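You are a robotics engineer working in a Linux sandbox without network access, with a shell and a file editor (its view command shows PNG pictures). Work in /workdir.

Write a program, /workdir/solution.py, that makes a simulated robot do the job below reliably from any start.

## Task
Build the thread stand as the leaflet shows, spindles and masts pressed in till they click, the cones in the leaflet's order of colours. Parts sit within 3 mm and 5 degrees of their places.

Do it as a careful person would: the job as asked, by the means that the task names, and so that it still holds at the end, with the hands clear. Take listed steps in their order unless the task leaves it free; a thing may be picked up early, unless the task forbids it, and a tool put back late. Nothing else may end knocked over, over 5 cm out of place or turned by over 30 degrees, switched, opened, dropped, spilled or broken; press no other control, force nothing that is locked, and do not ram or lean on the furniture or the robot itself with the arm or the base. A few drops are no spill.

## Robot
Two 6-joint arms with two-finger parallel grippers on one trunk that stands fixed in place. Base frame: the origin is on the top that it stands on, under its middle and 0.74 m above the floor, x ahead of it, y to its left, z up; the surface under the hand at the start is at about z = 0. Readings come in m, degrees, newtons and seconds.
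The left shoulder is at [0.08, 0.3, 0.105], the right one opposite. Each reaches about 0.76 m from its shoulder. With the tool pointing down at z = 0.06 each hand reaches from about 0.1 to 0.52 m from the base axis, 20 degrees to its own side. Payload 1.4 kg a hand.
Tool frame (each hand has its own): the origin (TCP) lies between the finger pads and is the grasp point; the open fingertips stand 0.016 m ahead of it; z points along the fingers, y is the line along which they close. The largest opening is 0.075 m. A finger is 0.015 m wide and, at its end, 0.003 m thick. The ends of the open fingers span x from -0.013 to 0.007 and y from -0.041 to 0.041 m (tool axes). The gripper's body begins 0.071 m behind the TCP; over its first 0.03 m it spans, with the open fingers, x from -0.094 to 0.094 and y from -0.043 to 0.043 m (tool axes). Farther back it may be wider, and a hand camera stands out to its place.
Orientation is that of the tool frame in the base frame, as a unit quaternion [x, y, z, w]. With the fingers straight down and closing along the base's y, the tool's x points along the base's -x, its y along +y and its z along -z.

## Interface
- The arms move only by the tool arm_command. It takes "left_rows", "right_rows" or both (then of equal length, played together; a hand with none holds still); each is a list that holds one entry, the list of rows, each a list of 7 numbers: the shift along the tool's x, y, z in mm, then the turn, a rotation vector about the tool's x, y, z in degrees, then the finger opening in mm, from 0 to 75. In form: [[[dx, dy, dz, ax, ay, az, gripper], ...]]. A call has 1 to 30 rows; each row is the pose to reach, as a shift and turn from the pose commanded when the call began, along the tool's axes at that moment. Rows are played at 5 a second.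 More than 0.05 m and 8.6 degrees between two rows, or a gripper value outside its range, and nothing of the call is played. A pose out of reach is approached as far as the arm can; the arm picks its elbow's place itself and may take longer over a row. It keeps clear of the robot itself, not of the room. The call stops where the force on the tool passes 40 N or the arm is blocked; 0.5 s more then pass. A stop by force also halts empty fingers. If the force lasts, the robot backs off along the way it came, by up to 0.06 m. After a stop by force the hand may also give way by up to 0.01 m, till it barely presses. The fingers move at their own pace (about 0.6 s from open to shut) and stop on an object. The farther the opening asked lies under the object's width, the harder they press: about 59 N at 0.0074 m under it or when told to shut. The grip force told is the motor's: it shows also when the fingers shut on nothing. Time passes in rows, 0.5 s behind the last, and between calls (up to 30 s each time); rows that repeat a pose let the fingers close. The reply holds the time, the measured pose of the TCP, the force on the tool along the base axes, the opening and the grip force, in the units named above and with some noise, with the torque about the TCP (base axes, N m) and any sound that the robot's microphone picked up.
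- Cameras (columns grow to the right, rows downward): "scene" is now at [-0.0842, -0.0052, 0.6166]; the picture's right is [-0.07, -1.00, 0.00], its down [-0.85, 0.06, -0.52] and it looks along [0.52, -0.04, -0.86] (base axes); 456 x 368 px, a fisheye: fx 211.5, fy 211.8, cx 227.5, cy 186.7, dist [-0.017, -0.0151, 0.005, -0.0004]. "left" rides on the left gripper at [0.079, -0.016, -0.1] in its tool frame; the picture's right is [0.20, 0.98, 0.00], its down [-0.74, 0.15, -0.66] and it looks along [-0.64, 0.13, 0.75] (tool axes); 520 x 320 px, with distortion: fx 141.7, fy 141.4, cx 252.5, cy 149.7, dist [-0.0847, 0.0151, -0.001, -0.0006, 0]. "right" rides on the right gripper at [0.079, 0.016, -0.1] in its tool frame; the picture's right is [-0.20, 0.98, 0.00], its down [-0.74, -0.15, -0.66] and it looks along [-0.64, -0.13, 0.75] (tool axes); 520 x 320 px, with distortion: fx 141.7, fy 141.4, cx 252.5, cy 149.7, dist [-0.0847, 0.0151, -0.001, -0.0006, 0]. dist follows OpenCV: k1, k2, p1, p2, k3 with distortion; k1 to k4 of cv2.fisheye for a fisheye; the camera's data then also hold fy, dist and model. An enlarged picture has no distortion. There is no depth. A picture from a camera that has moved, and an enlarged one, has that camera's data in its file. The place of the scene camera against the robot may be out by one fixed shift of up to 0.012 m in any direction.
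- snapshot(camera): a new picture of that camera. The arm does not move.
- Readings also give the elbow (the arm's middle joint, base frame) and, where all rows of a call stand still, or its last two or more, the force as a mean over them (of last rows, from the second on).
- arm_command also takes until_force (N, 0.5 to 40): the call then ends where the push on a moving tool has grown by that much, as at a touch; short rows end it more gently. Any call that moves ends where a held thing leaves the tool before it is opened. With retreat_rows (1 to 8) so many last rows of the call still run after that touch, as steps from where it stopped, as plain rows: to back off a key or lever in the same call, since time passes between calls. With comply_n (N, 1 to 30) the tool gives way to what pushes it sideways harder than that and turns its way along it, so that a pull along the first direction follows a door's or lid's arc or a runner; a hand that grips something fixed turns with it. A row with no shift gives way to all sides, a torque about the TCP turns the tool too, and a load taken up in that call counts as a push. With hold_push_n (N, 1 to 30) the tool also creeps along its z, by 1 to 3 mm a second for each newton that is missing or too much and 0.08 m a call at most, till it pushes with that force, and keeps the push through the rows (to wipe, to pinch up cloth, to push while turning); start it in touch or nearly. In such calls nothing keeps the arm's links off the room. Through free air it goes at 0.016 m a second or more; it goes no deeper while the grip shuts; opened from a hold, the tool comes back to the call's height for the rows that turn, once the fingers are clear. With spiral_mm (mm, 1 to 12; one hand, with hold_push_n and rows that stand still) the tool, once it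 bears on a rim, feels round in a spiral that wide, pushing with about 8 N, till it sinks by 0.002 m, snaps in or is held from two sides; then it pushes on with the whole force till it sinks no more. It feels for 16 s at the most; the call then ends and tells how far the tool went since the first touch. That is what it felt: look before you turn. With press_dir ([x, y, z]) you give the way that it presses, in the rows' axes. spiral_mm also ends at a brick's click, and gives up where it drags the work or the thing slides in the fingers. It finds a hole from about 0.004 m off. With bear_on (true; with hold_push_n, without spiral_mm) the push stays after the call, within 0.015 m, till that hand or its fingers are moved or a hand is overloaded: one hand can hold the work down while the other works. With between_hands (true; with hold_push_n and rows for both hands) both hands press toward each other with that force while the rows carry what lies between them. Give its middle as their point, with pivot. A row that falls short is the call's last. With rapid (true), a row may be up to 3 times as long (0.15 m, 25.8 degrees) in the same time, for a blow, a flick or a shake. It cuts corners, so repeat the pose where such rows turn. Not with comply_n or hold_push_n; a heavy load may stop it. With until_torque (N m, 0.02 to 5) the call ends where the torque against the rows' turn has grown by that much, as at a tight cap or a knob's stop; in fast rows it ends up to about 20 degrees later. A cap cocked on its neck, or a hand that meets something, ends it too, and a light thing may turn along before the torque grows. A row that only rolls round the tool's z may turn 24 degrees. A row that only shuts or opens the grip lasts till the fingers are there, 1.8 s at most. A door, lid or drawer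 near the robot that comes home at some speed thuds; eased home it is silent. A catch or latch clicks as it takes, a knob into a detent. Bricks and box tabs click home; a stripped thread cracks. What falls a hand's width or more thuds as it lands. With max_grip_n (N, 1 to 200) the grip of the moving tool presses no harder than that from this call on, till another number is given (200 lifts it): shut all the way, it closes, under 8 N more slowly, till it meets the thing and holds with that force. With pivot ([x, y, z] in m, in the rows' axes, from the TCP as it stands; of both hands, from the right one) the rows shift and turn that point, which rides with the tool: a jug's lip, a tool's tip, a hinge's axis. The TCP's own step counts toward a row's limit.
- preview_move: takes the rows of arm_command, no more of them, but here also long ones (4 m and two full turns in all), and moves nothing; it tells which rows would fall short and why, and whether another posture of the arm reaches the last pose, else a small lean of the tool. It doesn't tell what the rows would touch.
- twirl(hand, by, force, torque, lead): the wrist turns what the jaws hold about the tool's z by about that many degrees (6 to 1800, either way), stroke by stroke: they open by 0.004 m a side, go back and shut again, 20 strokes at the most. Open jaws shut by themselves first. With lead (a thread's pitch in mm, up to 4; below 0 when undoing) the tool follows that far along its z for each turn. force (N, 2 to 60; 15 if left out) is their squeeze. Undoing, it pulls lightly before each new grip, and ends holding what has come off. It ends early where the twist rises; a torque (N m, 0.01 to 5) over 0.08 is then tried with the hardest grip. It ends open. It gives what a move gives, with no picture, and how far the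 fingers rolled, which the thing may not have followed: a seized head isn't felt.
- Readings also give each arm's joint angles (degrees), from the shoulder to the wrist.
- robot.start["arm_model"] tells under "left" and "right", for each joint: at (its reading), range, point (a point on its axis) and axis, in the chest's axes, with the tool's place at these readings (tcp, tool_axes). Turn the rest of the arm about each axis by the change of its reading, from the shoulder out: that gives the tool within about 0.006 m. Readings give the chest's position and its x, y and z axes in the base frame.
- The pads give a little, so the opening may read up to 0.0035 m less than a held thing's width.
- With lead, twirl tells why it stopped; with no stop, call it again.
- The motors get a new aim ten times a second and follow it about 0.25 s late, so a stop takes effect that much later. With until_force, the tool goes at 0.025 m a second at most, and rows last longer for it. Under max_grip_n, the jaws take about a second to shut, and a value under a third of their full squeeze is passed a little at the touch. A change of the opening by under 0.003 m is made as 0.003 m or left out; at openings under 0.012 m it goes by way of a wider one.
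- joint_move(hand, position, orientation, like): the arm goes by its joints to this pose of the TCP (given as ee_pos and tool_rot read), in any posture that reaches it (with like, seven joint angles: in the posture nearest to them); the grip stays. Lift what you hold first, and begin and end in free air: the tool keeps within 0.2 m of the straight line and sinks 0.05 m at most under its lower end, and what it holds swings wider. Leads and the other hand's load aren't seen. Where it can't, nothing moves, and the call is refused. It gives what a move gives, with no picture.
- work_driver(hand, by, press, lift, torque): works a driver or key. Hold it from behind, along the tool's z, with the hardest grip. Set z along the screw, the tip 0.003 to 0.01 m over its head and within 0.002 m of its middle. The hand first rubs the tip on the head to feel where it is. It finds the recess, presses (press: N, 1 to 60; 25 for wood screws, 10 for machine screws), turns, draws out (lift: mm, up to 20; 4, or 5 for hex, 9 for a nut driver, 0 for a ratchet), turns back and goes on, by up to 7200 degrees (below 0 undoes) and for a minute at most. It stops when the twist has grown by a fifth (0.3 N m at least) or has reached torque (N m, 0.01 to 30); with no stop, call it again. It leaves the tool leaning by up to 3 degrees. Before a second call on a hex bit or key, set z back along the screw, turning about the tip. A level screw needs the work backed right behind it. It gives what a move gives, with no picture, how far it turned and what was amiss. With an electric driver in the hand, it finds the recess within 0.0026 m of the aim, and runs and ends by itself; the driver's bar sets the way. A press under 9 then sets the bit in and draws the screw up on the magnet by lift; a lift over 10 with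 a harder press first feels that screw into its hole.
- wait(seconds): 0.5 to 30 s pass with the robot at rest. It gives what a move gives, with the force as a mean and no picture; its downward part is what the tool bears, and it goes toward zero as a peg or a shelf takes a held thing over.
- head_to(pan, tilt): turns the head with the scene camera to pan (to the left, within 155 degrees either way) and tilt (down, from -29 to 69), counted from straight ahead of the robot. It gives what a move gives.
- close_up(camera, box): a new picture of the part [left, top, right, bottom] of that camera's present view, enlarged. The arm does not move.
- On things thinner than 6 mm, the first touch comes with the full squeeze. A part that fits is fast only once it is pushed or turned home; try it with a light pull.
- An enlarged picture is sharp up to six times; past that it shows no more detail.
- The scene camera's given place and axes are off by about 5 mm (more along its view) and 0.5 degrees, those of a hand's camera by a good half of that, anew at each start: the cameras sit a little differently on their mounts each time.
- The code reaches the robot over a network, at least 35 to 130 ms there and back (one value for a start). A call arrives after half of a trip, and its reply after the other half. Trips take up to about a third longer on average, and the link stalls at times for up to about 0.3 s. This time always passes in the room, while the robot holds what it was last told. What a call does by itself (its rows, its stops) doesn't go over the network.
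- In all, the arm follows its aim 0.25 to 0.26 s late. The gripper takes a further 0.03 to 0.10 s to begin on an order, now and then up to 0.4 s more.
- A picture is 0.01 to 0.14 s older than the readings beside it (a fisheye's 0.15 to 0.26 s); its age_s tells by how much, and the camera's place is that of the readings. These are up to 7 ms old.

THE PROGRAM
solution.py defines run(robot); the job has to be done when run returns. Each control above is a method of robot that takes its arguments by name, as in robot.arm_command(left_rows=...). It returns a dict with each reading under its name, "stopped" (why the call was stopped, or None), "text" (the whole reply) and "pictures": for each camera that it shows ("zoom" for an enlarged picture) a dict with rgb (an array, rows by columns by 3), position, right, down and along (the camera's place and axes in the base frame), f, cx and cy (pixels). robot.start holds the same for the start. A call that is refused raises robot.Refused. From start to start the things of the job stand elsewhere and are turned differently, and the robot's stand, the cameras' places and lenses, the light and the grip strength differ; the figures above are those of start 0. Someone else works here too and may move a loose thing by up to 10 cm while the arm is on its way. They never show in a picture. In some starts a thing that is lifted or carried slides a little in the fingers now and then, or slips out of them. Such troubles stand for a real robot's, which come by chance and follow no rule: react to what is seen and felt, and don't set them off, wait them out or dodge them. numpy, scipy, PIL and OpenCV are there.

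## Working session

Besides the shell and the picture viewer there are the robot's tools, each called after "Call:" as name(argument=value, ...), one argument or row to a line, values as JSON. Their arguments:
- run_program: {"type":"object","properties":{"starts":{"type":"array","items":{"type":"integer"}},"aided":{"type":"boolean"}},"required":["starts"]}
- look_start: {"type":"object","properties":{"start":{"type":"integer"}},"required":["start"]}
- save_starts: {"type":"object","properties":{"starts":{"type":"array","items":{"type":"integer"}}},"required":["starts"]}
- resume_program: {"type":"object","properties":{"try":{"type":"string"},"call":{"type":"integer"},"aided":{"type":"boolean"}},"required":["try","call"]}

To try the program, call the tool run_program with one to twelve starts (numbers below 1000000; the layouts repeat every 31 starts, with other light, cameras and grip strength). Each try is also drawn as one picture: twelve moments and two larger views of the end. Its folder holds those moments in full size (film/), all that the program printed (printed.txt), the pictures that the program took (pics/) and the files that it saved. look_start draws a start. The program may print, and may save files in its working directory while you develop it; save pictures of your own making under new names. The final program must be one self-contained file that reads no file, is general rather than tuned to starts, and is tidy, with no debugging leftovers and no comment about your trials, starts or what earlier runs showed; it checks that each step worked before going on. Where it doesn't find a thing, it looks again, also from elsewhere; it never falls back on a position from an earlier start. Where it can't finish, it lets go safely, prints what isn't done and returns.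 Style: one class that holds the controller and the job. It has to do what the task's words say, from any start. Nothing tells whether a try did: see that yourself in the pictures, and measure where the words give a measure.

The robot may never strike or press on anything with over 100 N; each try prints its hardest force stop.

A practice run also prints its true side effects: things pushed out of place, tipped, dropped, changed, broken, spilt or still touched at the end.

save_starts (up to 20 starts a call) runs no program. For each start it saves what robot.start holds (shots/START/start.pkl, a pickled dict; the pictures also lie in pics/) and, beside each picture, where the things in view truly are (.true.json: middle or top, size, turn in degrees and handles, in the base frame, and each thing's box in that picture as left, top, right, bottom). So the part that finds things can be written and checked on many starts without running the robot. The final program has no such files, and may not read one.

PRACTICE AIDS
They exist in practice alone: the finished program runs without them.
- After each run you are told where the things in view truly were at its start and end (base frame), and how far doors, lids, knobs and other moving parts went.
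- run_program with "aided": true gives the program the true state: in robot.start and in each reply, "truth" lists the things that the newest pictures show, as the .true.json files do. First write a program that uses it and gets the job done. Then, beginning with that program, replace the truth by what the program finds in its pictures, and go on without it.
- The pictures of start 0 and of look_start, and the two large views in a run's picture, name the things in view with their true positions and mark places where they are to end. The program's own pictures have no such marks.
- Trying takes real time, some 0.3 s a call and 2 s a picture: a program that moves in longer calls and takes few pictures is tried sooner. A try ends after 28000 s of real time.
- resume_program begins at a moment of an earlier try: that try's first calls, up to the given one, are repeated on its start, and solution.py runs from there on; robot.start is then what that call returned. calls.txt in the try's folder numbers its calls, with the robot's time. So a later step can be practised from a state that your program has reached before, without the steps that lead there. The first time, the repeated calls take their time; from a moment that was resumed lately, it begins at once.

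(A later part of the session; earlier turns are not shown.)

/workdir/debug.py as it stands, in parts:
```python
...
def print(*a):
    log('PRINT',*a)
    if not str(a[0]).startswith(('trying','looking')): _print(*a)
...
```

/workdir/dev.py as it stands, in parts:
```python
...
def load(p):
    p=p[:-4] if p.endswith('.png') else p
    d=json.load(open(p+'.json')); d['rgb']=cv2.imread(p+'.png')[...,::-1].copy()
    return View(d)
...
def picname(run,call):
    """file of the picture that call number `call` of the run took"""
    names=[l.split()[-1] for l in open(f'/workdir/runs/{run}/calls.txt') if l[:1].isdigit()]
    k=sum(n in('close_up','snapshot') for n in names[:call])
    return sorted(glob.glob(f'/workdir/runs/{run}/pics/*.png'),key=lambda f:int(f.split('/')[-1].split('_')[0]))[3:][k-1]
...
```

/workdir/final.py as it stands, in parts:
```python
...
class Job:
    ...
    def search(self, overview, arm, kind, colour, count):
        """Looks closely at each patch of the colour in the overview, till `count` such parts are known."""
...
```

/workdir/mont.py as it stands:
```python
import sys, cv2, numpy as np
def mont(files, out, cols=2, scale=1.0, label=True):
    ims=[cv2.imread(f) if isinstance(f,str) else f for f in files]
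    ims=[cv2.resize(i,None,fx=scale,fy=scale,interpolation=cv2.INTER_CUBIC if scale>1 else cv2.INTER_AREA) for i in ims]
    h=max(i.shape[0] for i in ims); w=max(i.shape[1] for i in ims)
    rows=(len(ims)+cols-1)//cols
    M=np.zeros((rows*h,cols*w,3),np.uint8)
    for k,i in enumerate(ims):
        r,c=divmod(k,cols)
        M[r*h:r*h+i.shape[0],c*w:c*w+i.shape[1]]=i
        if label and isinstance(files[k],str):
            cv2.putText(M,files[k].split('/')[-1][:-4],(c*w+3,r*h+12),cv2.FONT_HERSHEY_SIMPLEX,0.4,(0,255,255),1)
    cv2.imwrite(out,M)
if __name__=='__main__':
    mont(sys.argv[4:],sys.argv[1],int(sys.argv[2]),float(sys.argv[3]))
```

```bash
cd /workdir && cat debug.py dev.py rep.py mk.sh; cat src/30_base.py | head -190
```

```text
# ======== practice only
import os,time,pickle,traceback
np.set_printoptions(precision=1,suppress=True,linewidth=220)
LOG=open('log.txt','w'); os.makedirs('dbg',exist_ok=True); NC=[0]; NP=[0]; JOB=[None]; CTX=['']; DYN=[]
def log(*a): LOG.write('%4d '%NC[0]+' '.join(' '.join(str(x).split()) if isinstance(x,np.ndarray) else str(x) for x in a)+'\n'); LOG.flush()
_print=print
def print(*a):
    log('PRINT',*a)
    if not str(a[0]).startswith(('trying','looking')): _print(*a)
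class Rob:
    def __init__(s,r): s.r=r; s.start=r.start; s.Refused=r.Refused; s.truth=None
    def __getattr__(s,n):
        f=getattr(s.r,n)
        def g(**k):
            NC[0]+=1
            if NC[0]==CAP: raise RuntimeError('call cap')
            r=f(**k)
            if 'truth' in r: s.truth=r['truth']
            if n not in('close_up','snapshot'):
                ex=[l for l in r['text'].split('\n') if l and not l.startswith(('left_','right_','chest','head ','clock','right joints','left joints','stops so far'))]
                if ex or r['stopped']: log('   TEXT',str(ex)[:200],'w',r['left_gripper_width'],r['right_gripper_width'])
            return r
        return g
def _draw(view,thing,im,col):
    for s in thing.solids:
        p=apply(inverse(view.T)@thing.T,s.corners)
        if p[:,2].min()<0.01: continue
        uv=view.project(apply(thing.T,s.corners))
        cv2.polylines(im,[np.round(cv2.convexHull(uv.astype(np.float32))*16).astype(np.int32)],True,col,1,cv2.LINE_AA,4)
def pack(v): return ({k:x for k,x in v.data.items() if k!='rgb'},cv2.imencode('.jpg',v.rgb,[1,98])[1],v.T,v.white,[(c.T,[s.corners for s in c.solids]) for c in v.cover])
def packt(L): return [(o.kind,o.colour,o.T) for o in L]
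_fit=fit
def fit(thing,views,spread,others=(),levels=3):
    f=_fit(thing,views,spread,others,levels)
    if CTX[0]=='inspect' and levels==2: log('   insp',thing.kind,'d',(f.centre-thing.centre)*1000,'lean %.1f match %.2f seen %.2f'%(f.lean,f.match,f.seen))
    if levels==3 and views:
        ims=[]
        for v in views:
            im=v.rgb.copy(); _draw(v,f,im,(255,0,255)); c=np.zeros((456,im.shape[1],3),np.uint8); c[:im.shape[0]]=im; ims.append(c)
        NP[0]+=1; name='dbg/%04d_%03d_%s'%(NC[0],NP[0],thing.kind)
        cv2.imwrite(name+'.jpg',np.hstack(ims)[...,::-1])
        if KEEP: pickle.dump((packt([thing,f]),spread,packt(others),[pack(v) for v in views]),open(name+'.pkl','wb'))
        d=difference(f.T,thing.T); log('   fit',thing.kind,'d',d[:3]*1000,np.degrees(d[3:]),'m %.2f s %.2f'%(f.match,f.seen),'dr',f.drift*1000,'nv',len(views),'c',f.centre*1000,'lean %.1f'%f.lean,terr(f))
    return f
KEEP=True; CAP=1500
NAMES={'spindle':'spindle','mast':'mast','holder':'cone holder','cone':'machine cone','bar':'guide bar'}
def terr(f):
    T=JOB[0].robot.truth
    if not T or not hasattr(JOB[0],'to_true'): return ''
    c=apply(JOB[0].to_true,f.centre); L=[(np.linalg.norm(np.array(t['centre'])-c),t) for t in T if t['name']==NAMES.get(f.kind)]
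    if not L: return ''
    e,t=min(L,key=lambda x:x[0]); return 'TE %s %s'%(' '.join(str((c-t['centre'])*1000).split()),t['tilt']) if e<0.04 else 'TE none'
def wrapm(name,pre=None,post=None):
    f=getattr(Job,name)
    def g(s,*a,**k):
        if pre: pre(s,*a,**k)
        t=time.process_time()
        r=f(s,*a,**k)
        if post: post(s,r,time.process_time()-t,*a,**k)
        return r
    setattr(Job,name,g)
def hd(T): return 'p%s hd %.0f tilt %.0f'%(' '.join(str((T[:3,3]*1000).round()).split()),heading(T[:3,2]),angle_between(T[:3,2],-UP))
def true_base(T):
    b=[t for t in T or [] if t['name']=='stand base']
    return pose([*b[0]['centre'][:2],0.03],turn(UP,b[0]['yaw']+90))@pose([0.0087,0,0]) if b else None
def pbase(s,r,t):
    tb=true_base(s.robot.truth or s.robot.start.get('truth'))
    if tb is not None: s.to_true=tb@inverse(s.base)
    log('base',s.base[:3,3]*1000,heading(s.base[:3,0]))
wrapm('find_base',post=pbase)
wrapm('calibrate_mount',post=lambda s,r,t,a:log('mount',a.hand,(a.mount-a.given_mount)[:3,3]*1000))
wrapm('read_leaflet',post=lambda s,r,t:log('colours',r))
wrapm('search',post=lambda s,r,t,o,a,k,c,n:[log('found',f.kind,f.colour,f.centre*1000,'lean %.0f match %.2f seen %.2f'%(f.lean,f.match,f.seen),terr(f)) for f in r])
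def pplan(r): return 'cost %.1f %s %s lean %.0f grip %.0f/%.0f | take %.1f %s open %.0f | put %.1f %s'%(r.cost,r.arm.hand,' '.join(str((r.part.centre*1000).round()).split()),r.part.lean,angle_between(r.grip.T[:3,2],-UP),r.grip.T[2,3]*1000,r.take.cost,hd(r.take.T),r.take.opening*1000,r.put.cost,hd(r.put.T))
wrapm('choose',post=lambda s,r,t,sl:log('=== ',r.part.kind,r.part.colour,'->',r.put.slot.name,'%.0fs'%t,pplan(r)))
wrapm('regain_step',post=lambda s,r,t,a:log('  resync',a.hand,a.in_step))
wrapm('hover',pre=lambda s,a,*x:log('  hover',a.hand,x))
B0={}
wrapm('track_base',pre=lambda s,**k:B0.update(b=s.base),post=lambda s,r,t,**k:log('  track FAILED') if s.base is B0['b'] else log('  track',difference(s.base,B0['b'])[[0,1,5]]*1000) if abs(difference(s.base,B0['b'])).max()>0.0015 else None)
wrapm('register',pre=lambda s,a:B0.update(t=a.tool),post=lambda s,r,t,a:log('  reg',r,(a.tool-B0['t'])[:3,3]*1000,'%.0f'%getattr(a,'surprise',0)))
wrapm('settle',pre=lambda s,*a:B0.update(n=NC[0]),post=lambda s,r,t,a,T,P,tol:log('  settle',NC[0]-B0['n'],((apply(T,P)-apply(a.tool,P))*1000).ravel()))
def pglide(s,r,t,a,T,*x):
    P=s.guiding_points(a) if a.held else np.zeros((1,3)); log('  glide',T[:3,3]*1000,'err',((apply(a.tool,P)-apply(T,P))*1000).ravel(),'F',a.force,'w %.1f'%(a.width*1000))
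wrapm('glide',post=pglide)
wrapm('travel',post=lambda s,r,t,a,T:log('  travel',a.hand,hd(T),'err',(a.tool-T)[:3,3]*1000,'%.1fs'%t))
wrapm('set_fingers',post=lambda s,r,t,a,o,**k:log('  fingers %.1f'%(a.width*1000)))
wrapm('aim',pre=lambda s,a,sl,*x:log('  AIM',sl.name))
def ppress(s,r,t,a,*x,**k):
    import sys
    fr=sys._getframe(); names=[]
    while fr: names.append(fr.f_code.co_name); fr=fr.f_back
    DYN.append((NC[0],a.hand,joints_for(a.hand,a.command),a.q.copy(),a.sense.copy(),a.held and (a.held.kind,a.held.centre),[n for n in names if n in('settle','glide','travel','press','insert','aim','take','put','set_fingers')],a.in_step,a.force))
    if isinstance(CTX[0],Slot): sl=CTX[0]; log('   press',(apply(a.tool,s.guiding_points(a))[0]-(s.base@sl.T)[:3,3])*1000,'F',a.force,'w %.1f'%(a.width*1000))
wrapm('play',post=ppress)
wrapm('press',pre=lambda s,a,sl,*x:CTX.__setitem__(0,sl),post=lambda *a:CTX.__setitem__(0,''))
wrapm('stand_clear',pre=lambda s,a:CTX.__setitem__(0,''))
wrapm('inspect',pre=lambda s:CTX.__setitem__(0,'inspect'),post=lambda *a:CTX.__setitem__(0,''))
def report(job):
    r=job.robot.snapshot(camera='scene'); tb=true_base(r.get('truth'))
    if tb is not None:
        log('END',' | '.join('%s %s %s'%(t['name'].split()[-1],' '.join(str((apply(inverse(tb),t['centre'])*1000).round()).split()),t['tilt']) for t in r['truth'] if t['name'] in NAMES.values()))
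    pickle.dump(DYN,open('dyn.pkl','wb'))
def run(robot):
    job=JOB[0]=Job(Rob(robot))
    try: job.run()
    except Exception: log(traceback.format_exc()); _print('CRASH',traceback.format_exc()[-150:])
    report(job)
ROUNDS=30
import glob,json,pickle,sys,os
for f in sorted(glob.glob('/workdir/src/[1-6]*.py')): exec(compile(open(f).read(),f,'exec'))
from mont import mont
np.set_printoptions(precision=4,suppress=True,linewidth=200)
def load(p):
    p=p[:-4] if p.endswith('.png') else p
    d=json.load(open(p+'.json')); d['rgb']=cv2.imread(p+'.png')[...,::-1].copy()
    return View(d)
def save(name,im,scale=1):
    im=np.clip(im,0,255).astype(np.uint8)
    if im.ndim==3: im=im[...,::-1]
    if scale!=1: im=cv2.resize(im,None,fx=scale,fy=scale,interpolation=cv2.INTER_CUBIC)
    cv2.imwrite('/workdir/view/'+name+'.png',im)
def last(k=1): return sorted(glob.glob('/workdir/runs/*'))[-k]
def survey_log(s,run='008'):
    d=pickle.load(open(f'/workdir/runs/{run}_start{s}/log.pkl','rb'))
    t=[t for t in d['truth'] if t['name']=='stand base'][0]
    base=pose([*t['centre'][:2],0.03],turn(UP,t['yaw']+90))@pose([0.0095,0,0])
    g=sight_base(View(d['base']),base,0.04)
    return d,base,g.view.T
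def draw(view,thing,im,k=1,col=(255,0,255)):
    for s in thing.solids:
        uv=(view.project(apply(thing.T,s.corners))+0.5)*k-0.5
        cv2.polylines(im,[np.round(cv2.convexHull(uv.astype(np.float32))*16).astype(np.int32)],True,col,1,cv2.LINE_AA,4)
def crop(view,things,k=4,pad=10,size=None,lines=True):
    im=cv2.resize(view.rgb,None,fx=k,fy=k,interpolation=cv2.INTER_CUBIC)
    if lines:
        for t in things: draw(view,t,im,k)
    uv=view.project(things[0].outline); lo=np.maximum((uv.min(0)-pad)*k,0).astype(int); hi=((uv.max(0)+pad)*k).astype(int)
    return im[lo[1]:hi[1],lo[0]:hi[0],::-1].copy()
def picname(run,call):
    """file of the picture that call number `call` of the run took"""
    names=[l.split()[-1] for l in open(f'/workdir/runs/{run}/calls.txt') if l[:1].isdigit()]
    k=sum(n in('close_up','snapshot') for n in names[:call])
    return sorted(glob.glob(f'/workdir/runs/{run}/pics/*.png'),key=lambda f:int(f.split('/')[-1].split('_')[0]))[3:][k-1]
def pics(run,calls,cols=2,scale=1.0): mont([picname(run,c) for c in calls],'/workdir/view/m.png',cols,scale)
def unpack(p):
    d,jpg,T,white,cover=p; d=dict(d); d['rgb']=cv2.imdecode(jpg,1); v=View(d,T,white)
    class S:
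        def __init__(s,c): s.corners=c
    v.cover=[Thing('robot',T,[S(c) for c in cs]) for T,cs in cover]; return v
def fitfile(run,call):
    f=sorted(glob.glob(f'/workdir/runs/{run}/dbg/{call:04d}_*.pkl'))
    out=[]
    for p in f:
        th,spread,others,views=pickle.load(open(p,'rb')); mk=lambda L:[Thing(k,T,colour=c) for k,c,T in L if k in SHAPES]
        out.append((mk(th),spread,mk(others),[unpack(v) for v in views]))
    return out
def regcases(run,which='False'):
    L=open(f'/workdir/runs/{run}/log.txt').read().split('\n'); base=None
    for l in L:
        w=l.replace('[',' ').replace(']',' ').split()
        if len(w)>1 and w[1]=='base': base=pose(np.array(w[2:5],float)/1000,turn(UP,float(w[5])))
        if len(w)>2 and w[1]=='track' and w[2]!='FAILED': base=nudged(base,np.array([float(w[2]),float(w[3]),0,0,0,float(w[4])])/1000)
        if len(w)>2 and w[1]=='reg' and w[2]==which:
            n=int(w[0]); F=fitfile(run,n+2)
            if F and len(F[0][3])==2:
                v=F[0][3][0]; p=load(picname(run,n))
                if np.allclose(p.data['position'],v.data['position'],atol=3e-4): yield n,View(p.data,v.T,v.white),base,F[0][0][0]
"""short report of a run: python3 rep.py 014 [starts]"""
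import sys,glob,re
for d in sorted(glob.glob(f'/workdir/runs/{sys.argv[1]}_start*'),key=lambda d:int(d.split('start')[-1])):
    s=d.split('start')[-1]
    if len(sys.argv)>2 and s not in sys.argv[2].split(','): continue
    L=open(d+'/log.txt').read().split('\n'); out=[]; aims={}; last=None
    for l in L:
        if 'AIM' in l: k=l.split('AIM ')[1]; aims[k]=aims.get(k,0)+1
        elif '===' in l:
            last=l
            if re.search(r'lean (4[5-9]|[5-9]\d|1\d\d) ',l) or 'free' in l or float(re.search(r'cost ([\d.]+)',l).group(1))>9: out.append(l); last=None
        elif 'PRINT' in l and 'is built' not in l or 'Error' in l or 'TEXT' in l and ('snap' not in l or 'thud' in l) and 'reach' not in l and 'left the tool' not in l:
            if last: out.append(last); last=None
            out.append(l)
    print('---',s,'aims',{k:v for k,v in aims.items() if v>1})
    for l in out[:24]: print(re.sub(r'\s+',' ',l.replace('a free place','free').replace('trying again:','').replace('PRINT','!').replace('. ',' ').replace('.]',']').replace('=== ',''))[:175])
cd /workdir; cat src/*.py > final.py; if [ "$1" = final ]; then cp final.py solution.py; else cat final.py debug.py $1 > solution.py; fi; python3 -m py_compile solution.py; wc -l final.py


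# ---------------------------------------------------------------- the stand's base
# Its frame: origin at the middle hole on the top face, x away from the numbers, y toward number 1.

MAT_Z, BASE_Z = 0.006, 0.030
BASE_FRONT, BASE_BACK, BASE_HALF, PITCH = -0.063, 0.047, 0.170, 0.058
SPINDLE_HOLES = np.array([[0.0, PITCH * k, 0.0] for k in (2, 1, 0, -1, -2)])
MAST_HOLES = np.array([[0.0, 0.155, 0.0], [0.0, -0.155, 0.0]])
NUMBERS = np.array([[-0.0417, 0.1158, 0], [-0.0412, 0.0580, 0], [-0.0410, -0.0006, 0],
                    [-0.0407, -0.0585, 0], [-0.0405, -0.1160, 0]])
BASE_MARKS = np.vstack([SPINDLE_HOLES, MAST_HOLES, NUMBERS])
IS_NUMBER = np.arange(12) >= 7
BASE_CORNERS = np.array([[x, y, 0.0] for x in (BASE_FRONT, BASE_BACK) for y in (-BASE_HALF, BASE_HALF)])


def grid(xs, ys, z=0.0):
    return np.stack(np.broadcast_arrays(np.asarray(xs)[:, None], np.asarray(ys)[None, :], z), -1).astype(float)


BASE_TOP = grid(np.linspace(BASE_FRONT, BASE_BACK, 6), np.linspace(-BASE_HALF, BASE_HALF, 18)).reshape(-1, 3)


def disc(radius):
    n = 2 * max(1, int(round(radius))) + 1
    return cv2.getStructuringElement(cv2.MORPH_ELLIPSE, (n, n))


def pale_ratio(rgb):
    return (rgb[..., 2] + 2.0) / (rgb[..., 0] + 2.0)


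def dark_marks(view, frame, reach, step):
    """Holes and numbers on a pale face in the plane of `frame`: rows of x, y, is it a number."""
    xs = np.arange(BASE_FRONT - reach, BASE_BACK + reach, step)
    ys = np.arange(-BASE_HALF - reach, BASE_HALF + reach, step)
    P = apply(frame, grid(xs, ys))
    rgb, shown = view.sample(P), view.shows(P)
    grey = cv2.GaussianBlur(rgb[..., :2].mean(-1), (0, 0), 0.0004 / step)
    size = int(0.015 / step) | 1
    ground = cv2.morphologyEx(grey, cv2.MORPH_CLOSE, np.ones((size, size), np.uint8))
    dark = 1 - grey / (ground + 1)
    count, labels, stats, _ = cv2.connectedComponentsWithStats((dark > 0.2).astype(np.uint8))
    marks, pad = [], int(0.004 / step)
    for k in range(1, count):
        c, r, w, h, area = stats[k]
        if not 0.004 < min(w, h) * step or max(w, h) * step > 0.032 or min(r, c) < pad:
            continue
        box = np.s_[r - pad:r + h + pad, c - pad:c + w + pad]
        body = (labels[box] == k).astype(np.uint8)
        core = cv2.dilate(body, disc(0.0015 / step)) > 0
        rim = (cv2.dilate(body, disc(0.003 / step)) > 0) & ~core
        if not shown[box][rim].all():
            continue
        low, level = np.percentile(grey[box][rim], [3, 50])
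        if level < 60 or low < 0.8 * level or not 0.66 < np.median(pale_ratio(rgb[box][rim])) < 1.15:
            continue
        number = max(w, h) * step > 0.0145
        depth = 1 - grey[box] / level
        if depth[core].max() < 0.25:
            continue
        weight = np.clip(depth - 0.07, 0, 1.0 if number else 0.25) * core
        i, j = ndimage.center_of_mass(weight)
        marks.append([xs[r - pad] + i * step, ys[c - pad] + j * step, number])
    return np.array(marks, float).reshape(-1, 3)


def match_marks(marks, reach):
    """Pairs (mark, model mark) under the likeliest shift, turn and scale of the pattern."""
    seen, model = marks[:, 0] + 1j * marks[:, 1], BASE_MARKS[:, 0] + 1j * BASE_MARKS[:, 1]
    alike = (marks[:, 2:] > 0) == IS_NUMBER
    i, j = np.nonzero(alike & (abs(seen[:, None] - model) < reach))
    if len(i) == 0:
        return []
    a, b = np.triu_indices(len(i), 1)
    apart = abs(model[j[a]] - model[j[b]]) > 0.05
    a, b = a[apart], b[apart]
    scale = (seen[i[a]] - seen[i[b]]) / (model[j[a]] - model[j[b]])
    a, scale = np.r_[a, np.arange(len(i))], np.r_[scale, np.ones(len(i))]
    near = abs(scale - 1) < min(0.04 + 3 * reach, 0.3)
    a, scale = a[near], scale[near]
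    guess = seen[i[a], None] + scale[:, None] * (model - model[j[a], None])
    miss = np.where(alike, abs(seen[:, None] - guess[:, None, :]), 1.0)
    slack = min(0.002 + reach / 8, 0.007)
    score = np.clip(1 - (miss.min(1) / slack) ** 2 / 2, 0, 1).sum(1) - 0.8 * abs(guess - model).mean(1) / reach
    miss = miss[np.argmax(score)]
    return [(miss[:, m].argmin(), m) for m in range(len(model)) if miss[:, m].min() < 1.4 * slack]


def base_edges(view, frame, reach):
    """Points on the outline of the pale top: model points, their outward normals, where they are seen."""
    eye = apply(inverse(frame), view.eye)
    along, across = np.arange(-0.162, 0.163, 0.012), np.arange(-0.055, 0.04, 0.01)
    sides = [(grid([BASE_FRONT], along)[0], [-1, 0, 0], 0)]
    if eye[0] < BASE_BACK:
        sides.append((grid([BASE_BACK], along)[0], [1, 0, 0], 2))
    sides += [(grid(across, [s * BASE_HALF])[:, 0], [0, s, 0], 2) for s in (1, -1) if s * eye[1] < BASE_HALF]
    found = []
    for points, normal, channel in sides:
        normal = np.array(normal, float)
        strip = np.linspace(-0.004, 0.004, 9)[:, None, None] * np.cross(UP, normal)
        for p in points:
            uv = view.project(apply(frame, np.array([p, p + 0.001 * normal, p + 0.001 * np.cross(UP, normal)])))
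            tangent = unit(uv[2] - uv[0])
            pixel = 0.001 / max(abs((uv[1] - uv[0]) @ [-tangent[1], tangent[0]]), 1e-3)
            if pixel > 0.004:
                continue
            half = int(min(reach / pixel, 12) * 2) + 7
            offsets = np.arange(-half, half + 1) * pixel / 2
            P = apply(frame, p + strip + offsets[:, None] * normal)
            if not view.shows(P).all():
                continue
            rgb = view.sample(P).mean(0)
            level = rgb[:, channel]
            k = 6 + int(np.argmax(level[4:-8] - level[8:-4]))
            inside, outside = level[k - 6:k - 3].mean(), level[k + 4:k + 7].mean()
            if outside > 0.85 * inside or inside < 50 or not 0.66 < pale_ratio(rgb[k - 5]) < 1.15:
                continue
            share = np.clip((level[k - 4:k + 5] - outside) / (inside - outside), 0, 1).sum()
            found.append((p, normal, p + normal * (offsets[k - 4] + (share - 0.5) * pixel / 2)))
    return found


class Sighting:
    """Features of the base seen in one picture; `view` holds the camera pose that fits them."""

    def __init__(self, view, frame, pairs, marks, edges):
        self.view, self.marks, self.inliers = view, len(pairs), 0
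        self.model = np.array([BASE_MARKS[m] for _, m in pairs] * 2 + [e[0] for e in edges]).reshape(-1, 3)
        seen = [[*marks[i, :2], 0] for i, _ in pairs] * 2 + [e[2] for e in edges]
        self.uv = view.project(apply(frame, np.array(seen).reshape(-1, 3)))
        normals = [[1.0, 0.0]] * len(pairs) + [[0.0, 1.0]] * len(pairs)
        for p, normal, _ in edges:
            a, b = view.project(apply(frame, np.array([p, p + 0.001 * np.cross(UP, normal)])))
            normals.append(unit([a[1] - b[1], b[0] - a[0]]) * 0.6)
        self.normals = np.array(normals).reshape(-1, 2)

    def misses(self, camera, frame):
        """Pixels between the features and where this camera pose puts them."""
        self.view.T, kept = camera, self.view.T
        miss = ((self.view.project(apply(frame, self.model)) - self.uv) * self.normals).sum(1)
        self.view.T = kept
        return miss

    def information(self, frame):
        """How well these features fix the camera's pose (inverse covariance of a nudge)."""
        miss = self.misses(self.view.T, frame)
        J = np.array([self.misses(nudged(self.view.T, 1e-4 * e), frame) - miss for e in np.eye(6)]).T / 1e-4
        J = J[abs(miss) < 0.8] / 0.25
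        return J.T @ J


def home_in(view, frame, reach):
    """Registers the picture on the base's marks, then also on its edges. None if too little of them is seen."""
    start, sighting = view.T, None
    spread = np.array([reach / 2] * 3 + [reach * 2.5] * 3)
    for _ in range(2 if reach < 0.012 else 3):
        marks = dark_marks(view, frame, reach + 0.006, 0.001 if reach > 0.012 else 0.0005)
        pairs = match_marks(marks, reach)
        edges = base_edges(view, frame, reach) if reach < 0.012 else []
        if len(pairs) < 4 and len(pairs) + len(edges) < 8:
            return None
        sighting = Sighting(view, frame, pairs, marks, edges)
        now = difference(view.T, start)
        for scale in (3.0, 0.4):
            now = least_squares(lambda x: np.r_[sighting.misses(nudged(start, x), frame), 0.3 * x / spread],
                                now, x_scale=0.01, loss='cauchy', f_scale=scale, max_nfev=25).x
        sighting.view = view = view.moved(nudged(start, now))
        reach = 0.003 if reach < 0.012 else 0.008
    miss = abs(sighting.misses(view.T, frame))
    sighting.inliers = int((miss < 0.8).sum())
    return sighting if sighting.inliers >= max(8, 0.5 * len(miss)) else None


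def sight_base(view, frame, reach):
    """The best sighting of the base, expected at `frame` within `reach` metres, or None.
    The marks repeat from hole to hole, so a find from afar has to beat those one hole to each side."""
    sighting = home_in(view, frame, reach)
    if sighting is None or reach < 0.02:
        return sighting
    beside = [home_in(view.moved(shifted(sighting.view.T, s * PITCH * frame[:3, 1])), frame, 0.015) for s in (1, -1)]
    return max(filter(None, [sighting] + beside), key=lambda s: s.inliers)
```

```bash
cd /workdir && python3 rep.py 015 0,4,12,14,19 | cut -c1-170 | head -70; grep -n "=== " runs/015_start19/log.txt | tail -6 | cut -c1-220
```

```text
--- 0 aims {'spindle 4': 2, 'mast 1': 2, 'the guide bar': 19}
 754 bar navy -> the guide bar 6s cost 15.3 right [287 -56 16] lean 97 grip 90/6 | take 8.9 p[285 -56 26] hd -3 tilt 7 open 21 | put 2.9 p[361 -97 170] hd 0 tilt 90
 825 bar navy -> the guide bar 0s cost 7.4 right [ 435 -431 22] lean 90 grip 90/6 | take 0.8 p[ 434 -432 27] hd 46 tilt 5 open 36 | put 3.2 p[366 -96 170] hd -5 tilt 90
 895 bar navy -> free 5s cost 15.6 right [ 443 -459 12] lean 3 grip 10/16 | take 4.4 p[ 486 -423 23] hd 52 tilt 11 open 37 | put 8.6 p[249 -41 34] hd 90 tilt 10
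 903 ! a bar lies otherwise than thought
 912 ! looking again: there is no way to take a bar
 921 bar navy -> free 6s cost 15.8 right [ 443 -459 13] lean 3 grip 10/16 | take 4.6 p[ 486 -423 23] hd 56 tilt 11 open 37 | put 8.6 p[249 -41 34] hd 90 tilt 10
 933 ! a bar lies otherwise than thought
 942 ! looking again: there is no way to take a bar
 951 bar navy -> free 5s cost 16.2 right [ 442 -459 13] lean 3 grip 10/16 | take 5.0 p[ 486 -424 22] hd 54 tilt 10 open 31 | put 8.6 p[249 -41 34] hd 90 tilt 10
1001 bar navy -> the guide bar 1s cost 6.4 left [245 -97 16] lean 1 grip 40/14 | take 1.2 p[245 -32 23] hd -90 tilt 40 open 46 | put 0.9 p[370 -32 178] hd -90 tilt 40
1193 ! the guide bar does not go in
1361 ! the guide bar does not go in
1380 bar navy -> the guide bar 1s cost 7.9 right [251 -97 20] lean 2 grip 35/14 | take 0.7 p[252 -45 26] hd 90 tilt 33 open 46 | put 3.4 p[371 -45 178] hd 90 tilt 35
1453 ! looking again: there is no way to take a bar
1460 ! not done: the guide bar
--- 4 aims {'mast 1': 2}
 250 holder black -> holder 1 1s cost 3.6 left [460 66 30] lean 0 grip 20/33 | take 0.0 p[458 67 39] hd -30 tilt 20 open 47 | put 3.4 p[369 22 63] hd -80 tilt 20
 259 ! the fingers did not close on the holder
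 575 cone blue -> free 21s cost 14.5 left [115 98 19] lean 95 grip 70/70 | take 2.7 p[92 98 23] hd -1 tilt 25 open 60 | put 7.9 p[310 171 76] hd -90 tilt 70
--- 12 aims {'mast 1': 4, 'mast 2': 6}
 239 holder black -> holder 1 1s cost 3.6 left [473 41 31] lean 0 grip 20/33 | take 0.0 p[472 42 39] hd -29 tilt 20 open 47 | put 3.3 p[355 -24 63] hd -81 tilt 20
 251 ! the left arm stopped: stopped in row 1 (left hand): the held thing left the tool; the commanded pose is now the measured one
 365 holder black -> holder 4 2s cost 4.7 right [479 30 31] lean 0 grip 30/41 | take 0.2 p[478 29 47] hd 59 tilt 30 open 45 | put 3.1 p[ 351 -200 71] hd 9 tilt 30
 370 ! a holder is not where it was
 405 holder black -> holder 5 10s cost 9.3 right [ 563 -401 31] lean 7 grip 30/41 | take 5.4 p[ 560 -402 47] hd 48 tilt 31 open 36 | put 2.4 p[ 351 -258 71] hd 19 tilt 30
 516 cone blue -> cone 3 0s cost 1.5 right [243 94 53] lean 1 grip 25/65 | take 0.0 p[242 93 71] hd 69 tilt 26 open 60 | put 0.9 p[ 353 -143 100] hd 69 tilt 25
 527 ! the right arm stopped: stopped in row 5 (right hand): the held thing left the tool; the commanded pose is now the measured one
 855 bar navy -> the guide bar 1s cost 8.8 left [173 -88 8] lean 2 grip 40/14 | take 3.7 p[166 -24 15] hd -82 tilt 41 open 46 | put 0.8 p[354 -77 178] hd -91 tilt 40
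 863 TEXT ['stopped in row 6 (left hand): the force on the tool passed its limit at 40 N (the readings are from after the stop); the commanded pose is now the measured on
 863 ! the left arm stopped: stopped in row 6 (left hand): the force on the tool passed its limit at 40 N (the readings are from after the stop); the commanded pose is no
--- 14 aims {'spindle 5': 2}
 542 cone green -> free 28s cost 15.1 left [346 321 19] lean 95 grip 70/70 | take 2.7 p[345 345 23] hd -88 tilt 25 open 60 | put 8.6 p[307 186 76] hd -90 tilt 70
 598 cone yellow -> free 22s cost 14.7 left [ 89 108 20] lean 95 grip 110/65 | take 0.9 p[ 71 107 26] hd -178 tilt 15 open 60 | put 9.1 p[306 199 31] hd 92 tilt 15
 623 cone yellow -> cone 2 0s cost 5.6 left [307 178 26] lean 95 grip 55/78 | take 1.9 p[306 210 30] hd -89 tilt 40 open 59 | put 0.7 p[353 -33 113] hd -78 tilt 55
--- 19 aims {'mast 1': 9, 'mast 2': 16}
 553 cone green -> free 23s cost 20.3 right [150 253 20] lean 95 grip 140/15 | take 1.9 p[171 229 26] hd 132 tilt 45 open 58 | put 12.2 p[239 96 30] hd 43 tilt 45
 577 cone green -> free 11s cost 9.0 left [264 117 26] lean 96 grip 65/67 | take 1.1 p[279 130 31] hd -139 tilt 31 open 60 | put 5.2 p[257 124 73] hd -50 tilt 65
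 636 mast steel -> mast 1 0s cost 0.8 right [ 433 -393 104] lean 2 grip 20/115 | take 0.1 p[ 432 -392 135] hd -17 tilt 21 open 35 | put 0.4 p[359 10 129] hd 68 tilt 20
 811 ! mast 1 does not go in
 843 mast steel -> mast 2 0s cost 1.7 right [ 476 -398 104] lean 0 grip 25/135 | take 0.0 p[ 476 -398 155] hd -11 tilt 25 open 35 | put 0.6 p[ 350 -299 149] hd 38 tilt 25
1005 ! mast 2 does not go in
1183 bar navy -> the guide bar 4s cost 9.5 left [ 188 -160 9] lean 2 grip 40/10 | take 4.2 p[183 -99 13] hd -84 tilt 39 open 46 | put 1.3 p[356 -83 174] hd -92 tilt 40
497: 553 ===  cone green -> a free place 23s cost 20.3 right [150. 253. 20.] lean 95 grip 140/15 | take 1.9 p[171. 229. 26.] hd 132 tilt 45 open 58 | put 12.2 p[239. 96. 30.] hd 43 tilt 45
521: 577 ===  cone green -> a free place 11s cost 9.0 left [264. 117. 26.] lean 96 grip 65/67 | take 1.1 p[279. 130. 31.] hd -139 tilt 31 open 60 | put 5.2 p[257. 124. 73.] hd -50 tilt 65
545: 600 ===  cone green -> cone 5 0s cost 1.9 right [266. 116. 53.] lean 1 grip 25/65 | take 0.0 p[265. 115. 71.] hd 59 tilt 25 open 60 | put 1.3 p[ 351. -262. 100.] hd 68 tilt 25
576: 636 ===  mast steel -> mast 1 0s cost 0.8 right [ 433. -393. 104.] lean 2 grip 20/115 | take 0.1 p[ 432. -392. 135.] hd -17 tilt 21 open 35 | put 0.4 p[359. 10. 129.] hd 68 tilt 20
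715: 843 ===  mast steel -> mast 2 0s cost 1.7 right [ 476. -398. 104.] lean 0 grip 25/135 | take 0.0 p[ 476. -398. 155.] hd -11 tilt 25 open 35 | put 0.6 p[ 350. -299. 149.] hd 38 tilt 25
953:1183 ===  bar navy -> the guide bar 4s cost 9.5 left [ 188. -160. 9.] lean 2 grip 40/10 | take 4.2 p[183. -99. 13.] hd -84 tilt 39 open 46 | put 1.3 p[356. -83. 174.] hd -92 tilt 40
```

```bash
cd /workdir && awk '$1>=636 && $1<=790' runs/015_start19/log.txt | sed 's/  */ /g' | cut -c1-150 | head -150
```

```text
 636 === mast steel -> mast 1 0s cost 0.8 right [ 433. -393. 104.] lean 2 grip 20/115 | take 0.1 p[ 432. -392. 135.] hd -17 tilt 21 open 35 | put 0.4 
 637 travel right p[ 406. -384. 205.] hd -17 tilt 21 err [-0.4 -3.3 -0.9] 0.0s
 638 reg False [0. 0. 0.] 7
 640 fit mast d [-0.2 -0.4 0.1] [-2.1 -1.8 -0. ] m 0.64 s 0.66 dr [ 0.3 0.1 -0.2] nv 2 c [ 429.7 -390.4 103.8] lean 5.0 TE [-3.1 -0.8 -0.2] 6
 641 glide [ 409.3 -382. 187. ] err [ 0.8 -0.2 -2.1] F [ 2.6 -0.4 2.3] w 34.9
 642 glide [ 428.7 -388. 134.5] err [1.3 0.8 2.3] F [-0.4 0.6 1.2] w 34.9
 643 settle 1 [-0.3 0.1 -0.8]
 644 fingers 9.5
 645 glide [ 428.6 -386.6 175.4] err [ 0.8 -0.4 2.5] F [-2.4 -0.4 -2.1] w 9.5
 646 travel right p[359. 11. 164.] hd 68 tilt 20 err [ 1.3 -0.1 4.1] 0.1s
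 647 reg True [ 0.3 -1. 0.6] 11
 649 fit mast d [ 0.8 0.8 -1.4] [ 0.2 -0.1 0.1] m 0.70 s 0.56 dr [0.1 0.2 0. ] nv 2 c [361.5 10.1 135.3] lean 1.0 TE [ 1.7 0.2 -1.7] 1
 650 AIM mast 1
 651 reg True [ 0.1 -0.4 -0. ] 7
 653 fit mast d [ 0. 0.2 -0.4] [-0. 0. 0.] m 0.70 s 0.56 dr [0.1 0.1 0. ] nv 2 c [361.8 10.1 134.9] lean 1.0 TE [ 2. 0.2 -2.1] 1
 654 glide [358.4 10.3 151.6] err [ 1.8 1.1 -0.6] F [3.7 1.8 1.2] w 9.5
 655 reg True [-0.2 -0.4 -0.3] 6
 657 fit mast d [-0.4 -0. 0.4] [-0.2 0.4 -0.1] m 0.69 s 0.55 dr [0.1 0.1 0.1] nv 2 c [360.6 11.4 117.4] lean 0.4 TE [ 1.8 0.5 -1.6] 0
 661 settle 4 [-0. -0.4 0.1]
 662 reg True [ 0.4 0. -0.1] 4
 664 fit mast d [-0.2 -0.3 -0.1] [ 0.3 -0.1 -0. ] m 0.68 s 0.57 dr [-0.1 -0.1 -0. ] nv 2 c [359.8 10.2 117.8] lean 0.4 TE [ 2. 0.4 -1.2] 0
 665 glide [358.5 10.8 137.3] err [2.2 1.5 7.7] F [1.7 1. 3. ] w 9.5
 666 glide [358.5 10.8 155.3] err [1.5 0.9 4.2] F [-1.8 -2.8 -2.1] w 9.5
 667 AIM mast 1
 668 reg True [-0. -0.4 0.6] 4
 670 fit mast d [0.2 0.3 0.3] [-0.2 0.1 -0. ] m 0.71 s 0.55 dr [0.1 0.2 0. ] nv 2 c [360.3 10.8 127.1] lean 0.5 TE [ 1.5 -0.1 -0.9] 1
 671 glide [358. 10.1 151. ] err [ 0.6 0.1 -2.1] F [3.2 1.7 0.8] w 9.5
 672 reg True [ 0.1 -0.4 -0.1] 3
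 674 fit mast d [ 0.1 0.2 -0.4] [ 0.1 -0.1 -0.1] m 0.71 s 0.55 dr [0. 0. 0.] nv 2 c [359.7 10.1 115.4] lean 0.1 TE [ 1.9 0.3 -1.6] 1
 675 glide [358. 10.1 137.5] err [1.1 0.4 7.9] F [2.2 2.6 4.3] w 9.5
 676 glide [358. 10.1 155.5] err [2.8 2.1 6.2] F [-2.3 -3.3 -2.5] w 9.5
 677 AIM mast 1
 678 reg True [ 0. -0.3 0.2] 3
 680 fit mast d [-0.1 -0.2 0.5] [-0.1 0. 0. ] m 0.70 s 0.55 dr [0.2 0.1 0. ] nv 2 c [360.4 10.8 128.8] lean 1.3 TE [ 1.6 -0.1 -1.2] 2
 681 glide [359.1 10.1 150.9] err [1.2 1. 2.2] F [-0.4 0.9 0.9] w 9.5
 682 reg True [-0. -0.2 0.1] 4
 684 fit mast d [0.2 0.4 0.3] [ 0. -0. -0.] m 0.67 s 0.55 dr [ 0. -0. -0.] nv 2 c [361.1 11.3 120.7] lean 0.4 TE [ 2.3 0.4 -0.3] 1
 692 settle 8 [-2.3 -1. -1.3]
 693 reg True [-0.7 0.4 -0.2] 7
 695 fit mast d [ 0.2 0.4 -0.7] [ 0. 0. -0.1] m 0.64 s 0.56 dr [-0. 0. -0.] nv 2 c [361.5 11.7 118.4] lean 0.4 TE [ 2.7 -0.1 -1.6] 1
 703 settle 8 [ 0.5 -0.5 -0.3]
 704 reg True [0.1 0.1 0.1] 2
 706 fit mast d [-0.5 -1. 0.4] [-0.4 0.2 0.1] m 0.70 s 0.54 dr [0.1 0. 0. ] nv 2 c [359.7 10.4 118.7] lean 0.5 TE [ 1.9 0.5 -1.3] 1
 707 settle 1 [-0.2 0.2 -1.4]
 708 reg True [-0.2 -0.2 0.1] 4
 710 fit mast d [ 0.1 0.2 -0.2] [-0. 0. -0.] m 0.69 s 0.55 dr [0.1 0. 0. ] nv 2 c [360.6 10.4 119.2] lean 0.4 TE [ 1.8 -0.4 -0.8] 1
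 711 glide [358.7 9.5 137.2] err [1. 1. 8.] F [1.9 1.7 3.8] w 9.5
 712 glide [358.7 9.5 155.2] err [2.5 2.3 5.6] F [-2. -2.8 -1.9] w 9.5
 713 AIM mast 1
 714 reg True [ 0.1 -0.1 0.2] 3
 716 fit mast d [0. 0.1 1. ] [ 0.3 -0.2 0. ] m 0.69 s 0.55 dr [ 0. -0. 0.] nv 2 c [361.3 11.2 128.8] lean 1.4 TE [ 1.5 0.3 -0.2] 2
 717 glide [357. 9.9 150.2] err [ 2.5 0.9 -0.7] F [ 1.3 -0.7 1.8] w 9.5
 718 reg True [ 0.6 -0.7 -0.2] 10
 720 fit mast d [-0. -0. -0.8] [-0. -0. -0.] m 0.69 s 0.54 dr [0. 0. 0.] nv 2 c [360.6 10.1 116.2] lean 0.4 TE [ 1.8 0.3 -1.8] 1
 721 settle 1 [ 0.1 -0.5 1.6]
 722 reg True [-0.2 -0.1 -0.1] 3
 724 fit mast d [ 0.2 -0. -0.5] [-0.3 0. -0. ] m 0.74 s 0.54 dr [0.1 0. 0.1] nv 2 c [358.3 10.5 115.8] lean 0.4 TE [ 2.5 -0.3 -2.2] 1
 725 glide [356.8 9.3 137.6] err [1.2 1.8 7.2] F [2.4 0.5 4.3] w 9.5
 726 glide [356.8 9.3 155.6] err [2.3 2.9 4.9] F [-2.3 -2.7 -2.7] w 9.5
 727 AIM mast 1
 728 reg True [-0.1 -0.2 0.3] 4
 730 fit mast d [-0.2 -0.2 0.5] [ 0.1 -0.1 0. ] m 0.75 s 0.55 dr [0.1 0. 0.1] nv 2 c [359.2 11.7 127.7] lean 1.0 TE [ 2.4 -0.1 -1.3] 2
 731 glide [358. 10.9 151.1] err [2.7 2.1 4.4] F [-0.9 -0.1 1.4] w 9.5
 732 reg True [ 0.3 -0.2 0.1] 4
 734 fit mast d [-0. -0. 0.1] [ 0.1 -0.1 0. ] m 0.74 s 0.55 dr [ 0. -0. 0.1] nv 2 c [361.1 12.3 122.6] lean 0.9 TE [ 2.3 0.4 -1.4] 2
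 735 glide [358.2 11.2 151. ] err [ 0.7 -1. 1.8] F [-0.2 -0.1 -0.4] w 9.5
 736 settle 1 [-0.3 0.3 -0.8]
 737 reg True [-0.1 -0.1 -0.1] 2
 739 fit mast d [ 0.2 0.3 -0.7] [ 0. -0. -0.1] m 0.73 s 0.55 dr [0.1 0.1 0. ] nv 2 c [359.6 11.4 118. ] lean 0.3 TE [ 1.8 -0.4 -2. ] 1
 740 glide [358. 10.9 137.7] err [1.6 1. 7.5] F [2.7 1.5 4.4] w 9.5
 741 glide [358. 10.9 155.7] err [2.6 2.4 5.7] F [-1.1 -2.7 -2.6] w 9.5
 742 AIM mast 1
 743 reg True [-0. -0.4 0.1] 3
 745 fit mast d [-0.1 -0.2 0.8] [ 0. -0. 0.] m 0.71 s 0.56 dr [0.1 0. 0.1] nv 2 c [360.5 12.6 128.7] lean 0.7 TE [ 1.7 -0.2 -1.3] 1
 746 glide [358.2 9.1 150.8] err [1.3 2.1 0.2] F [2.6 1.9 0.3] w 9.5
 747 reg True [-0.6 0.2 0.1] 5
 749 fit mast d [-0. 0. -0.9] [-0.2 0.2 0.1] m 0.74 s 0.55 dr [0.2 0.2 0. ] nv 2 c [360. 12. 117.4] lean 0.3 TE [ 2.2 0.2 -1.6] 1
 756 settle 7 [0.2 0.3 1.9]
 757 reg True [ 0.1 -0.3 -0.3] 3
 759 fit mast d [-0.1 0.2 0.6] [0.2 0.1 0.1] m 0.71 s 0.55 dr [0. 0.1 0. ] nv 2 c [359.5 9.6 116.5] lean 0.7 TE [ 2.7 -0.2 -1.5] 1
 760 glide [357.9 8.7 137.1] err [1.6 1.7 7.8] F [2.1 3.5 3. ] w 9.5
 761 glide [357.9 8.7 155.1] err [3.2 2.3 4.6] F [-3.9 -3.2 -3.2] w 9.5
 762 AIM mast 1
 763 reg True [ 0.3 -0.1 0.2] 3
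 765 fit mast d [ 0.1 -0.2 -0.3] [-0. -0.1 -0.1] m 0.70 s 0.55 dr [0. 0. 0.] nv 2 c [361.1 10.5 126.5] lean 1.2 TE [ 2.3 -0.4 -1.5] 2
 766 glide [360.1 10. 151.3] err [ 1.7 -0.3 3.4] F [-1.8 0.1 0.5] w 9.5
 767 reg True [-0.2 -0.4 0.1] 6
 769 fit mast d [ 0.3 0.4 -0.1] [-0.1 0. 0. ] m 0.69 s 0.55 dr [0. 0. 0.] nv 2 c [362.5 10. 121.4] lean 0.2 TE [ 2.7 0.2 -1.6] 1
 777 settle 8 [-0. 1.1 1.2]
 778 reg True [-0.1 -0. -0.5] 4
 780 fit mast d [-0.4 -0.1 0.1] [ 0.2 0.1 -0. ] m 0.69 s 0.55 dr [ 0. 0. -0.] nv 2 c [361.3 9.4 116.4] lean 0.6 TE [ 2.5 0.5 -1.6] 1
 784 settle 4 [0. 0.2 0.4]
 785 reg True [ 0. -0.2 0.1] 2
 787 fit mast d [-0. -0. 0.] [-0. 0. 0.] m 0.66 s 0.55 dr [0. 0. 0.] nv 2 c [361.6 9.9 117.7] lean 0.5 TE [ 1.8 0. -1.3] 1
 788 glide [359.9 9.9 137.3] err [2.4 1.3 7.6] F [2.3 1.8 3.5] w 9.5
 789 glide [359.9 9.9 155.3] err [3. 0.7 5.5] F [-3.8 -4.7 -3.6] w 9.5
 790 AIM mast 1
```

```bash
cd /workdir && cat t21.py; python3 -c "
from dev import *
ims=[picname('015_start19',662),glob.glob('runs/015_start19/dbg/0664_*.jpg')[0]]
a=cv2.imread(ims[0]); b=cv2.imread(ims[1]); print(a.shape,b.shape)
H=max(a.shape[0],b.shape[0]); 
def pad(x): 
    c=np.zeros((H,x.shape[1],3),np.uint8); c[:x.shape[0]]=x; return c
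cv2.imwrite('view/m.png',np.hstack([pad(a),pad(b)]))
"
```

```text
from dev import *
F=fitfile(sys.argv[1],int(sys.argv[2]))[int(sys.argv[3]) if len(sys.argv)>3 else 0]
(th,f),spread,others,views=F; ims=[]
for v in views:
    im=v.rgb.copy(); draw(v,f,im); print(v.white)
    ims+=[im[...,::-1].copy(), np.repeat((255*(likeness(v,th.colour) if th.colour!='steel' else 0*v.rgb[...,0])*(1-0.5*hidden(v,f,others))+60*hidden(v,f,others)).clip(0,255).astype(np.uint8)[...,None],3,-1)]
    g=fit(f,[v],spread*0.3,others); print('single',g.match,g.seen,(g.centre-f.centre)*1000)
mont(ims,'view/m.png',2,0.8)
(321, 520, 3) (456, 976, 3)
```

View /workdir/view/m.png

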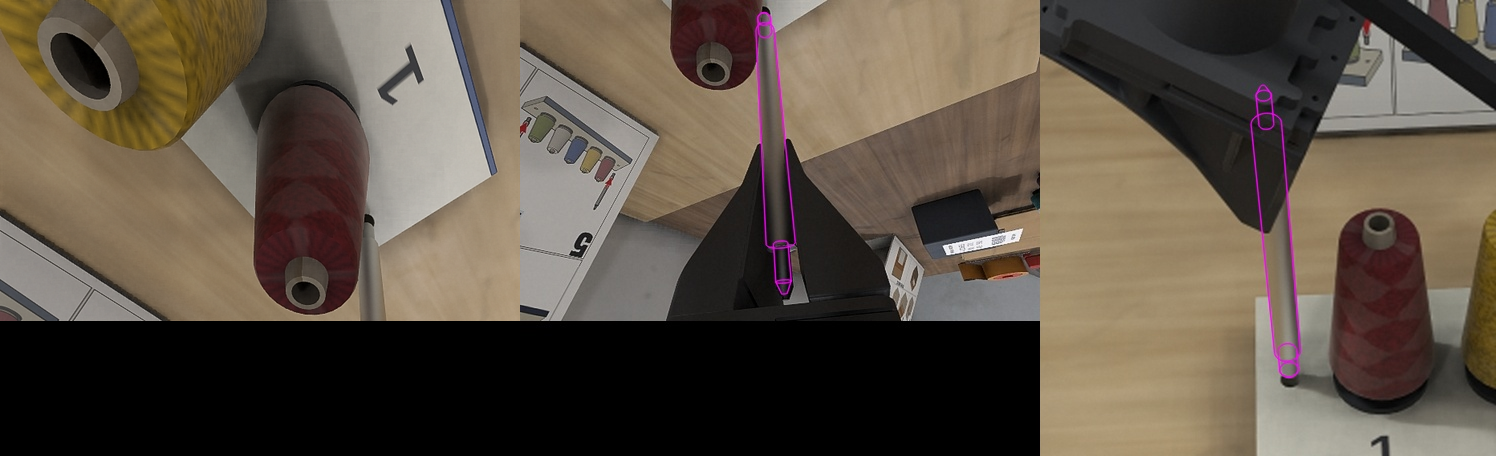

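```bash
cd /workdir && grep -l spiral *.py src*/*.py runs/*/*.py 2>/dev/null | head; ls runs | head -60 | tr '\n' ' '; cat d1.py; python3 d1.py 015_start19 653 680
```

```text
002_start0 003_start10 004_start10 005_start10 005_start18 005_start7 006_start10 006_start7 007_start10 008_start0 008_start1 008_start11 008_start12 008_start14 008_start16 008_start18 008_start2 008_start3 008_start4 008_start6 008_start8 009_start10 009_start2 010_start10 011_start10 011_start11 011_start12 011_start2 011_start7 012_start10 012_start11 012_start12 012_start2 013_start10 014_start0 014_start1 014_start10 014_start12 014_start14 014_start18 014_start19 014_start4 014_start7 015_start0 015_start12 015_start14 015_start19 015_start2 015_start3 015_start4 015_start6 015_start8 import pickle,sys,numpy as np
np.set_printoptions(precision=2,suppress=True,linewidth=220,sign=' ')
D=pickle.load(open(f'runs/{sys.argv[1]}/dyn.pkl','rb')); a,b=int(sys.argv[2]),int(sys.argv[3]); prev=None
for n,h,c,q,sense,held,names,ok,F in D:
    if a<=n<=b:
        print(n,h[0],names[0][:3] if names else '','lead',c-q,'moved',q-prev[1] if prev else '', 'q',q.round(0) if n==a or names[0]!='settle' else '')
    prev=(c,q)
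654 r gli lead [ 0.28 -1.23  0.91 -0.67 -0.26  0.16] moved [ 0.34 -0.34  4.45 -3.38 -0.48  0.6 ] q [ 46.  31.  58.  71.   7. -20.]
658 r set lead [ 0.24 -1.31  0.86 -0.7  -0.32  0.26] moved [-0.1   0.14 -0.22  0.2   0.06 -0.1 ] q 
659 r set lead [ 0.18 -1.19  0.59 -0.41 -0.34  0.42] moved [-0.04 -0.06  0.1  -0.08  0.08  0.23] q 
660 r set lead [ 0.16 -1.06  0.36 -0.15 -0.23  0.29] moved [-0.02 -0.32  0.48 -0.26 -0.02 -0.01] q 
661 r set lead [-0.01 -1.39  0.99 -0.42  0.6  -0.4 ] moved [ 0.15  0.07 -0.19  0.27  0.09 -0.52] q 
665 r gli lead [ 0.47 -0.48  1.45 -1.25 -0.66  0.39] moved [ 0.03 -1.42  3.73 -3.23 -0.24  0.24] q [ 46.  30.  62.  68.   7. -20.]
666 r gli lead [ 0.38  0.54 -0.45  0.08 -0.54  0.28] moved [ 0.04  1.19 -5.17  4.22 -0.07  0.01] q [ 46.  31.  56.  72.   7. -20.]
671 r gli lead [ 0.3  -0.89  0.08 -0.31 -0.41  0.17] moved [ 0.04 -0.53  3.25 -2.35 -0.06  0.07] q [ 46.  30.  60.  70.   7. -20.]
675 r gli lead [ 0.29 -0.65  1.82 -1.8  -0.38 -0.11] moved [ 0.07 -0.91  2.27 -1.82 -0.11  0.01] q [ 46.  30.  62.  68.   7. -20.]
676 r gli lead [ 0.32  1.15 -1.05  0.7  -0.39 -0.12] moved [-0.06  0.38 -4.14  3.05  0.16 -0.38] q [ 46.  30.  58.  71.   7. -21.]
```

```bash
cd /workdir && python3 -c "
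import pickle
d=pickle.load(open('runs/015_start2/rods.pkl','rb'))
for t in d[1]:
    if t['name'] in('mast','stand base','guide bar'): print(t)
"; grep -h "fit mast" runs/015_start{0,4,12,14,19}/log.txt | grep -v "lean [2-9]" | awk '{print}' | python3 -c "
import sys,re,numpy as np
R=[]
for l in sys.stdin:
    m=re.search(r'c \[(.*?)\] lean ([\d.]+) TE \[(.*?)\]',l)
    if m: R.append([int(l.split()[0]),*map(float,m.group(1).split()),*map(float,m.group(3).split())])
R=np.array(R); R=R[(R[:,3]>110)&(R[:,3]<124)]
np.set_printoptions(precision=1,suppress=True,linewidth=200)
g=[[R[0]]]
for r in R[1:]:
    if np.linalg.norm(r[1:3]-g[-1][-1][1:3])<8 and r[0]>g[-1][-1][0]: g[-1].append(r)
    else: g.append([r])
for x in g: x=np.array(x); print(len(x),x[0,0],x[:,1:4].mean(0),'TE',x[:,4:].mean(0),'sd',x[:,4:].std(0))
"
```

```text
{'name': 'stand base', 'centre': [0.35, -0.106, 0.018], 'size': [0.34, 0.113, 0.024], 'yaw': -90.0, 'tilt': 0, 'foot_top_z': [0.006, 0.03]}
{'name': 'guide bar', 'centre': [0.203, -0.078, 0.017], 'size': [0.336, 0.022, 0.012], 'yaw': 112.0, 'tilt': 4, 'foot_top_z': [0.0, 0.034]}
{'name': 'mast', 'centre': [0.175, -0.128, 0.022], 'size': [0.011, 0.011, 0.168], 'yaw': 106.0, 'tilt': 104, 'foot_top_z': [-0.005, 0.049]}
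4 670.0 [370.3  59.1 118.1] TE [-0.5 -0.5 -1.4] sd [0.3 0.3 0.7]
7 651.0 [356.   12.5 120.1] TE [-1.2  0.4 -0.2] sd [0.6 1.3 0.5]
18 737.0 [ 352.8 -296.9  120.2] TE [-2.1  0.2 -0.3] sd [0.3 0.3 0.3]
21 657.0 [360.   10.6 117.5] TE [ 2.2  0.1 -1.5] sd [0.4 0.3 0.4]
47 863.0 [ 352. -300.  119.] TE [-1.3 -0.2 -1.8] sd [0.4 0.5 0.6]
```

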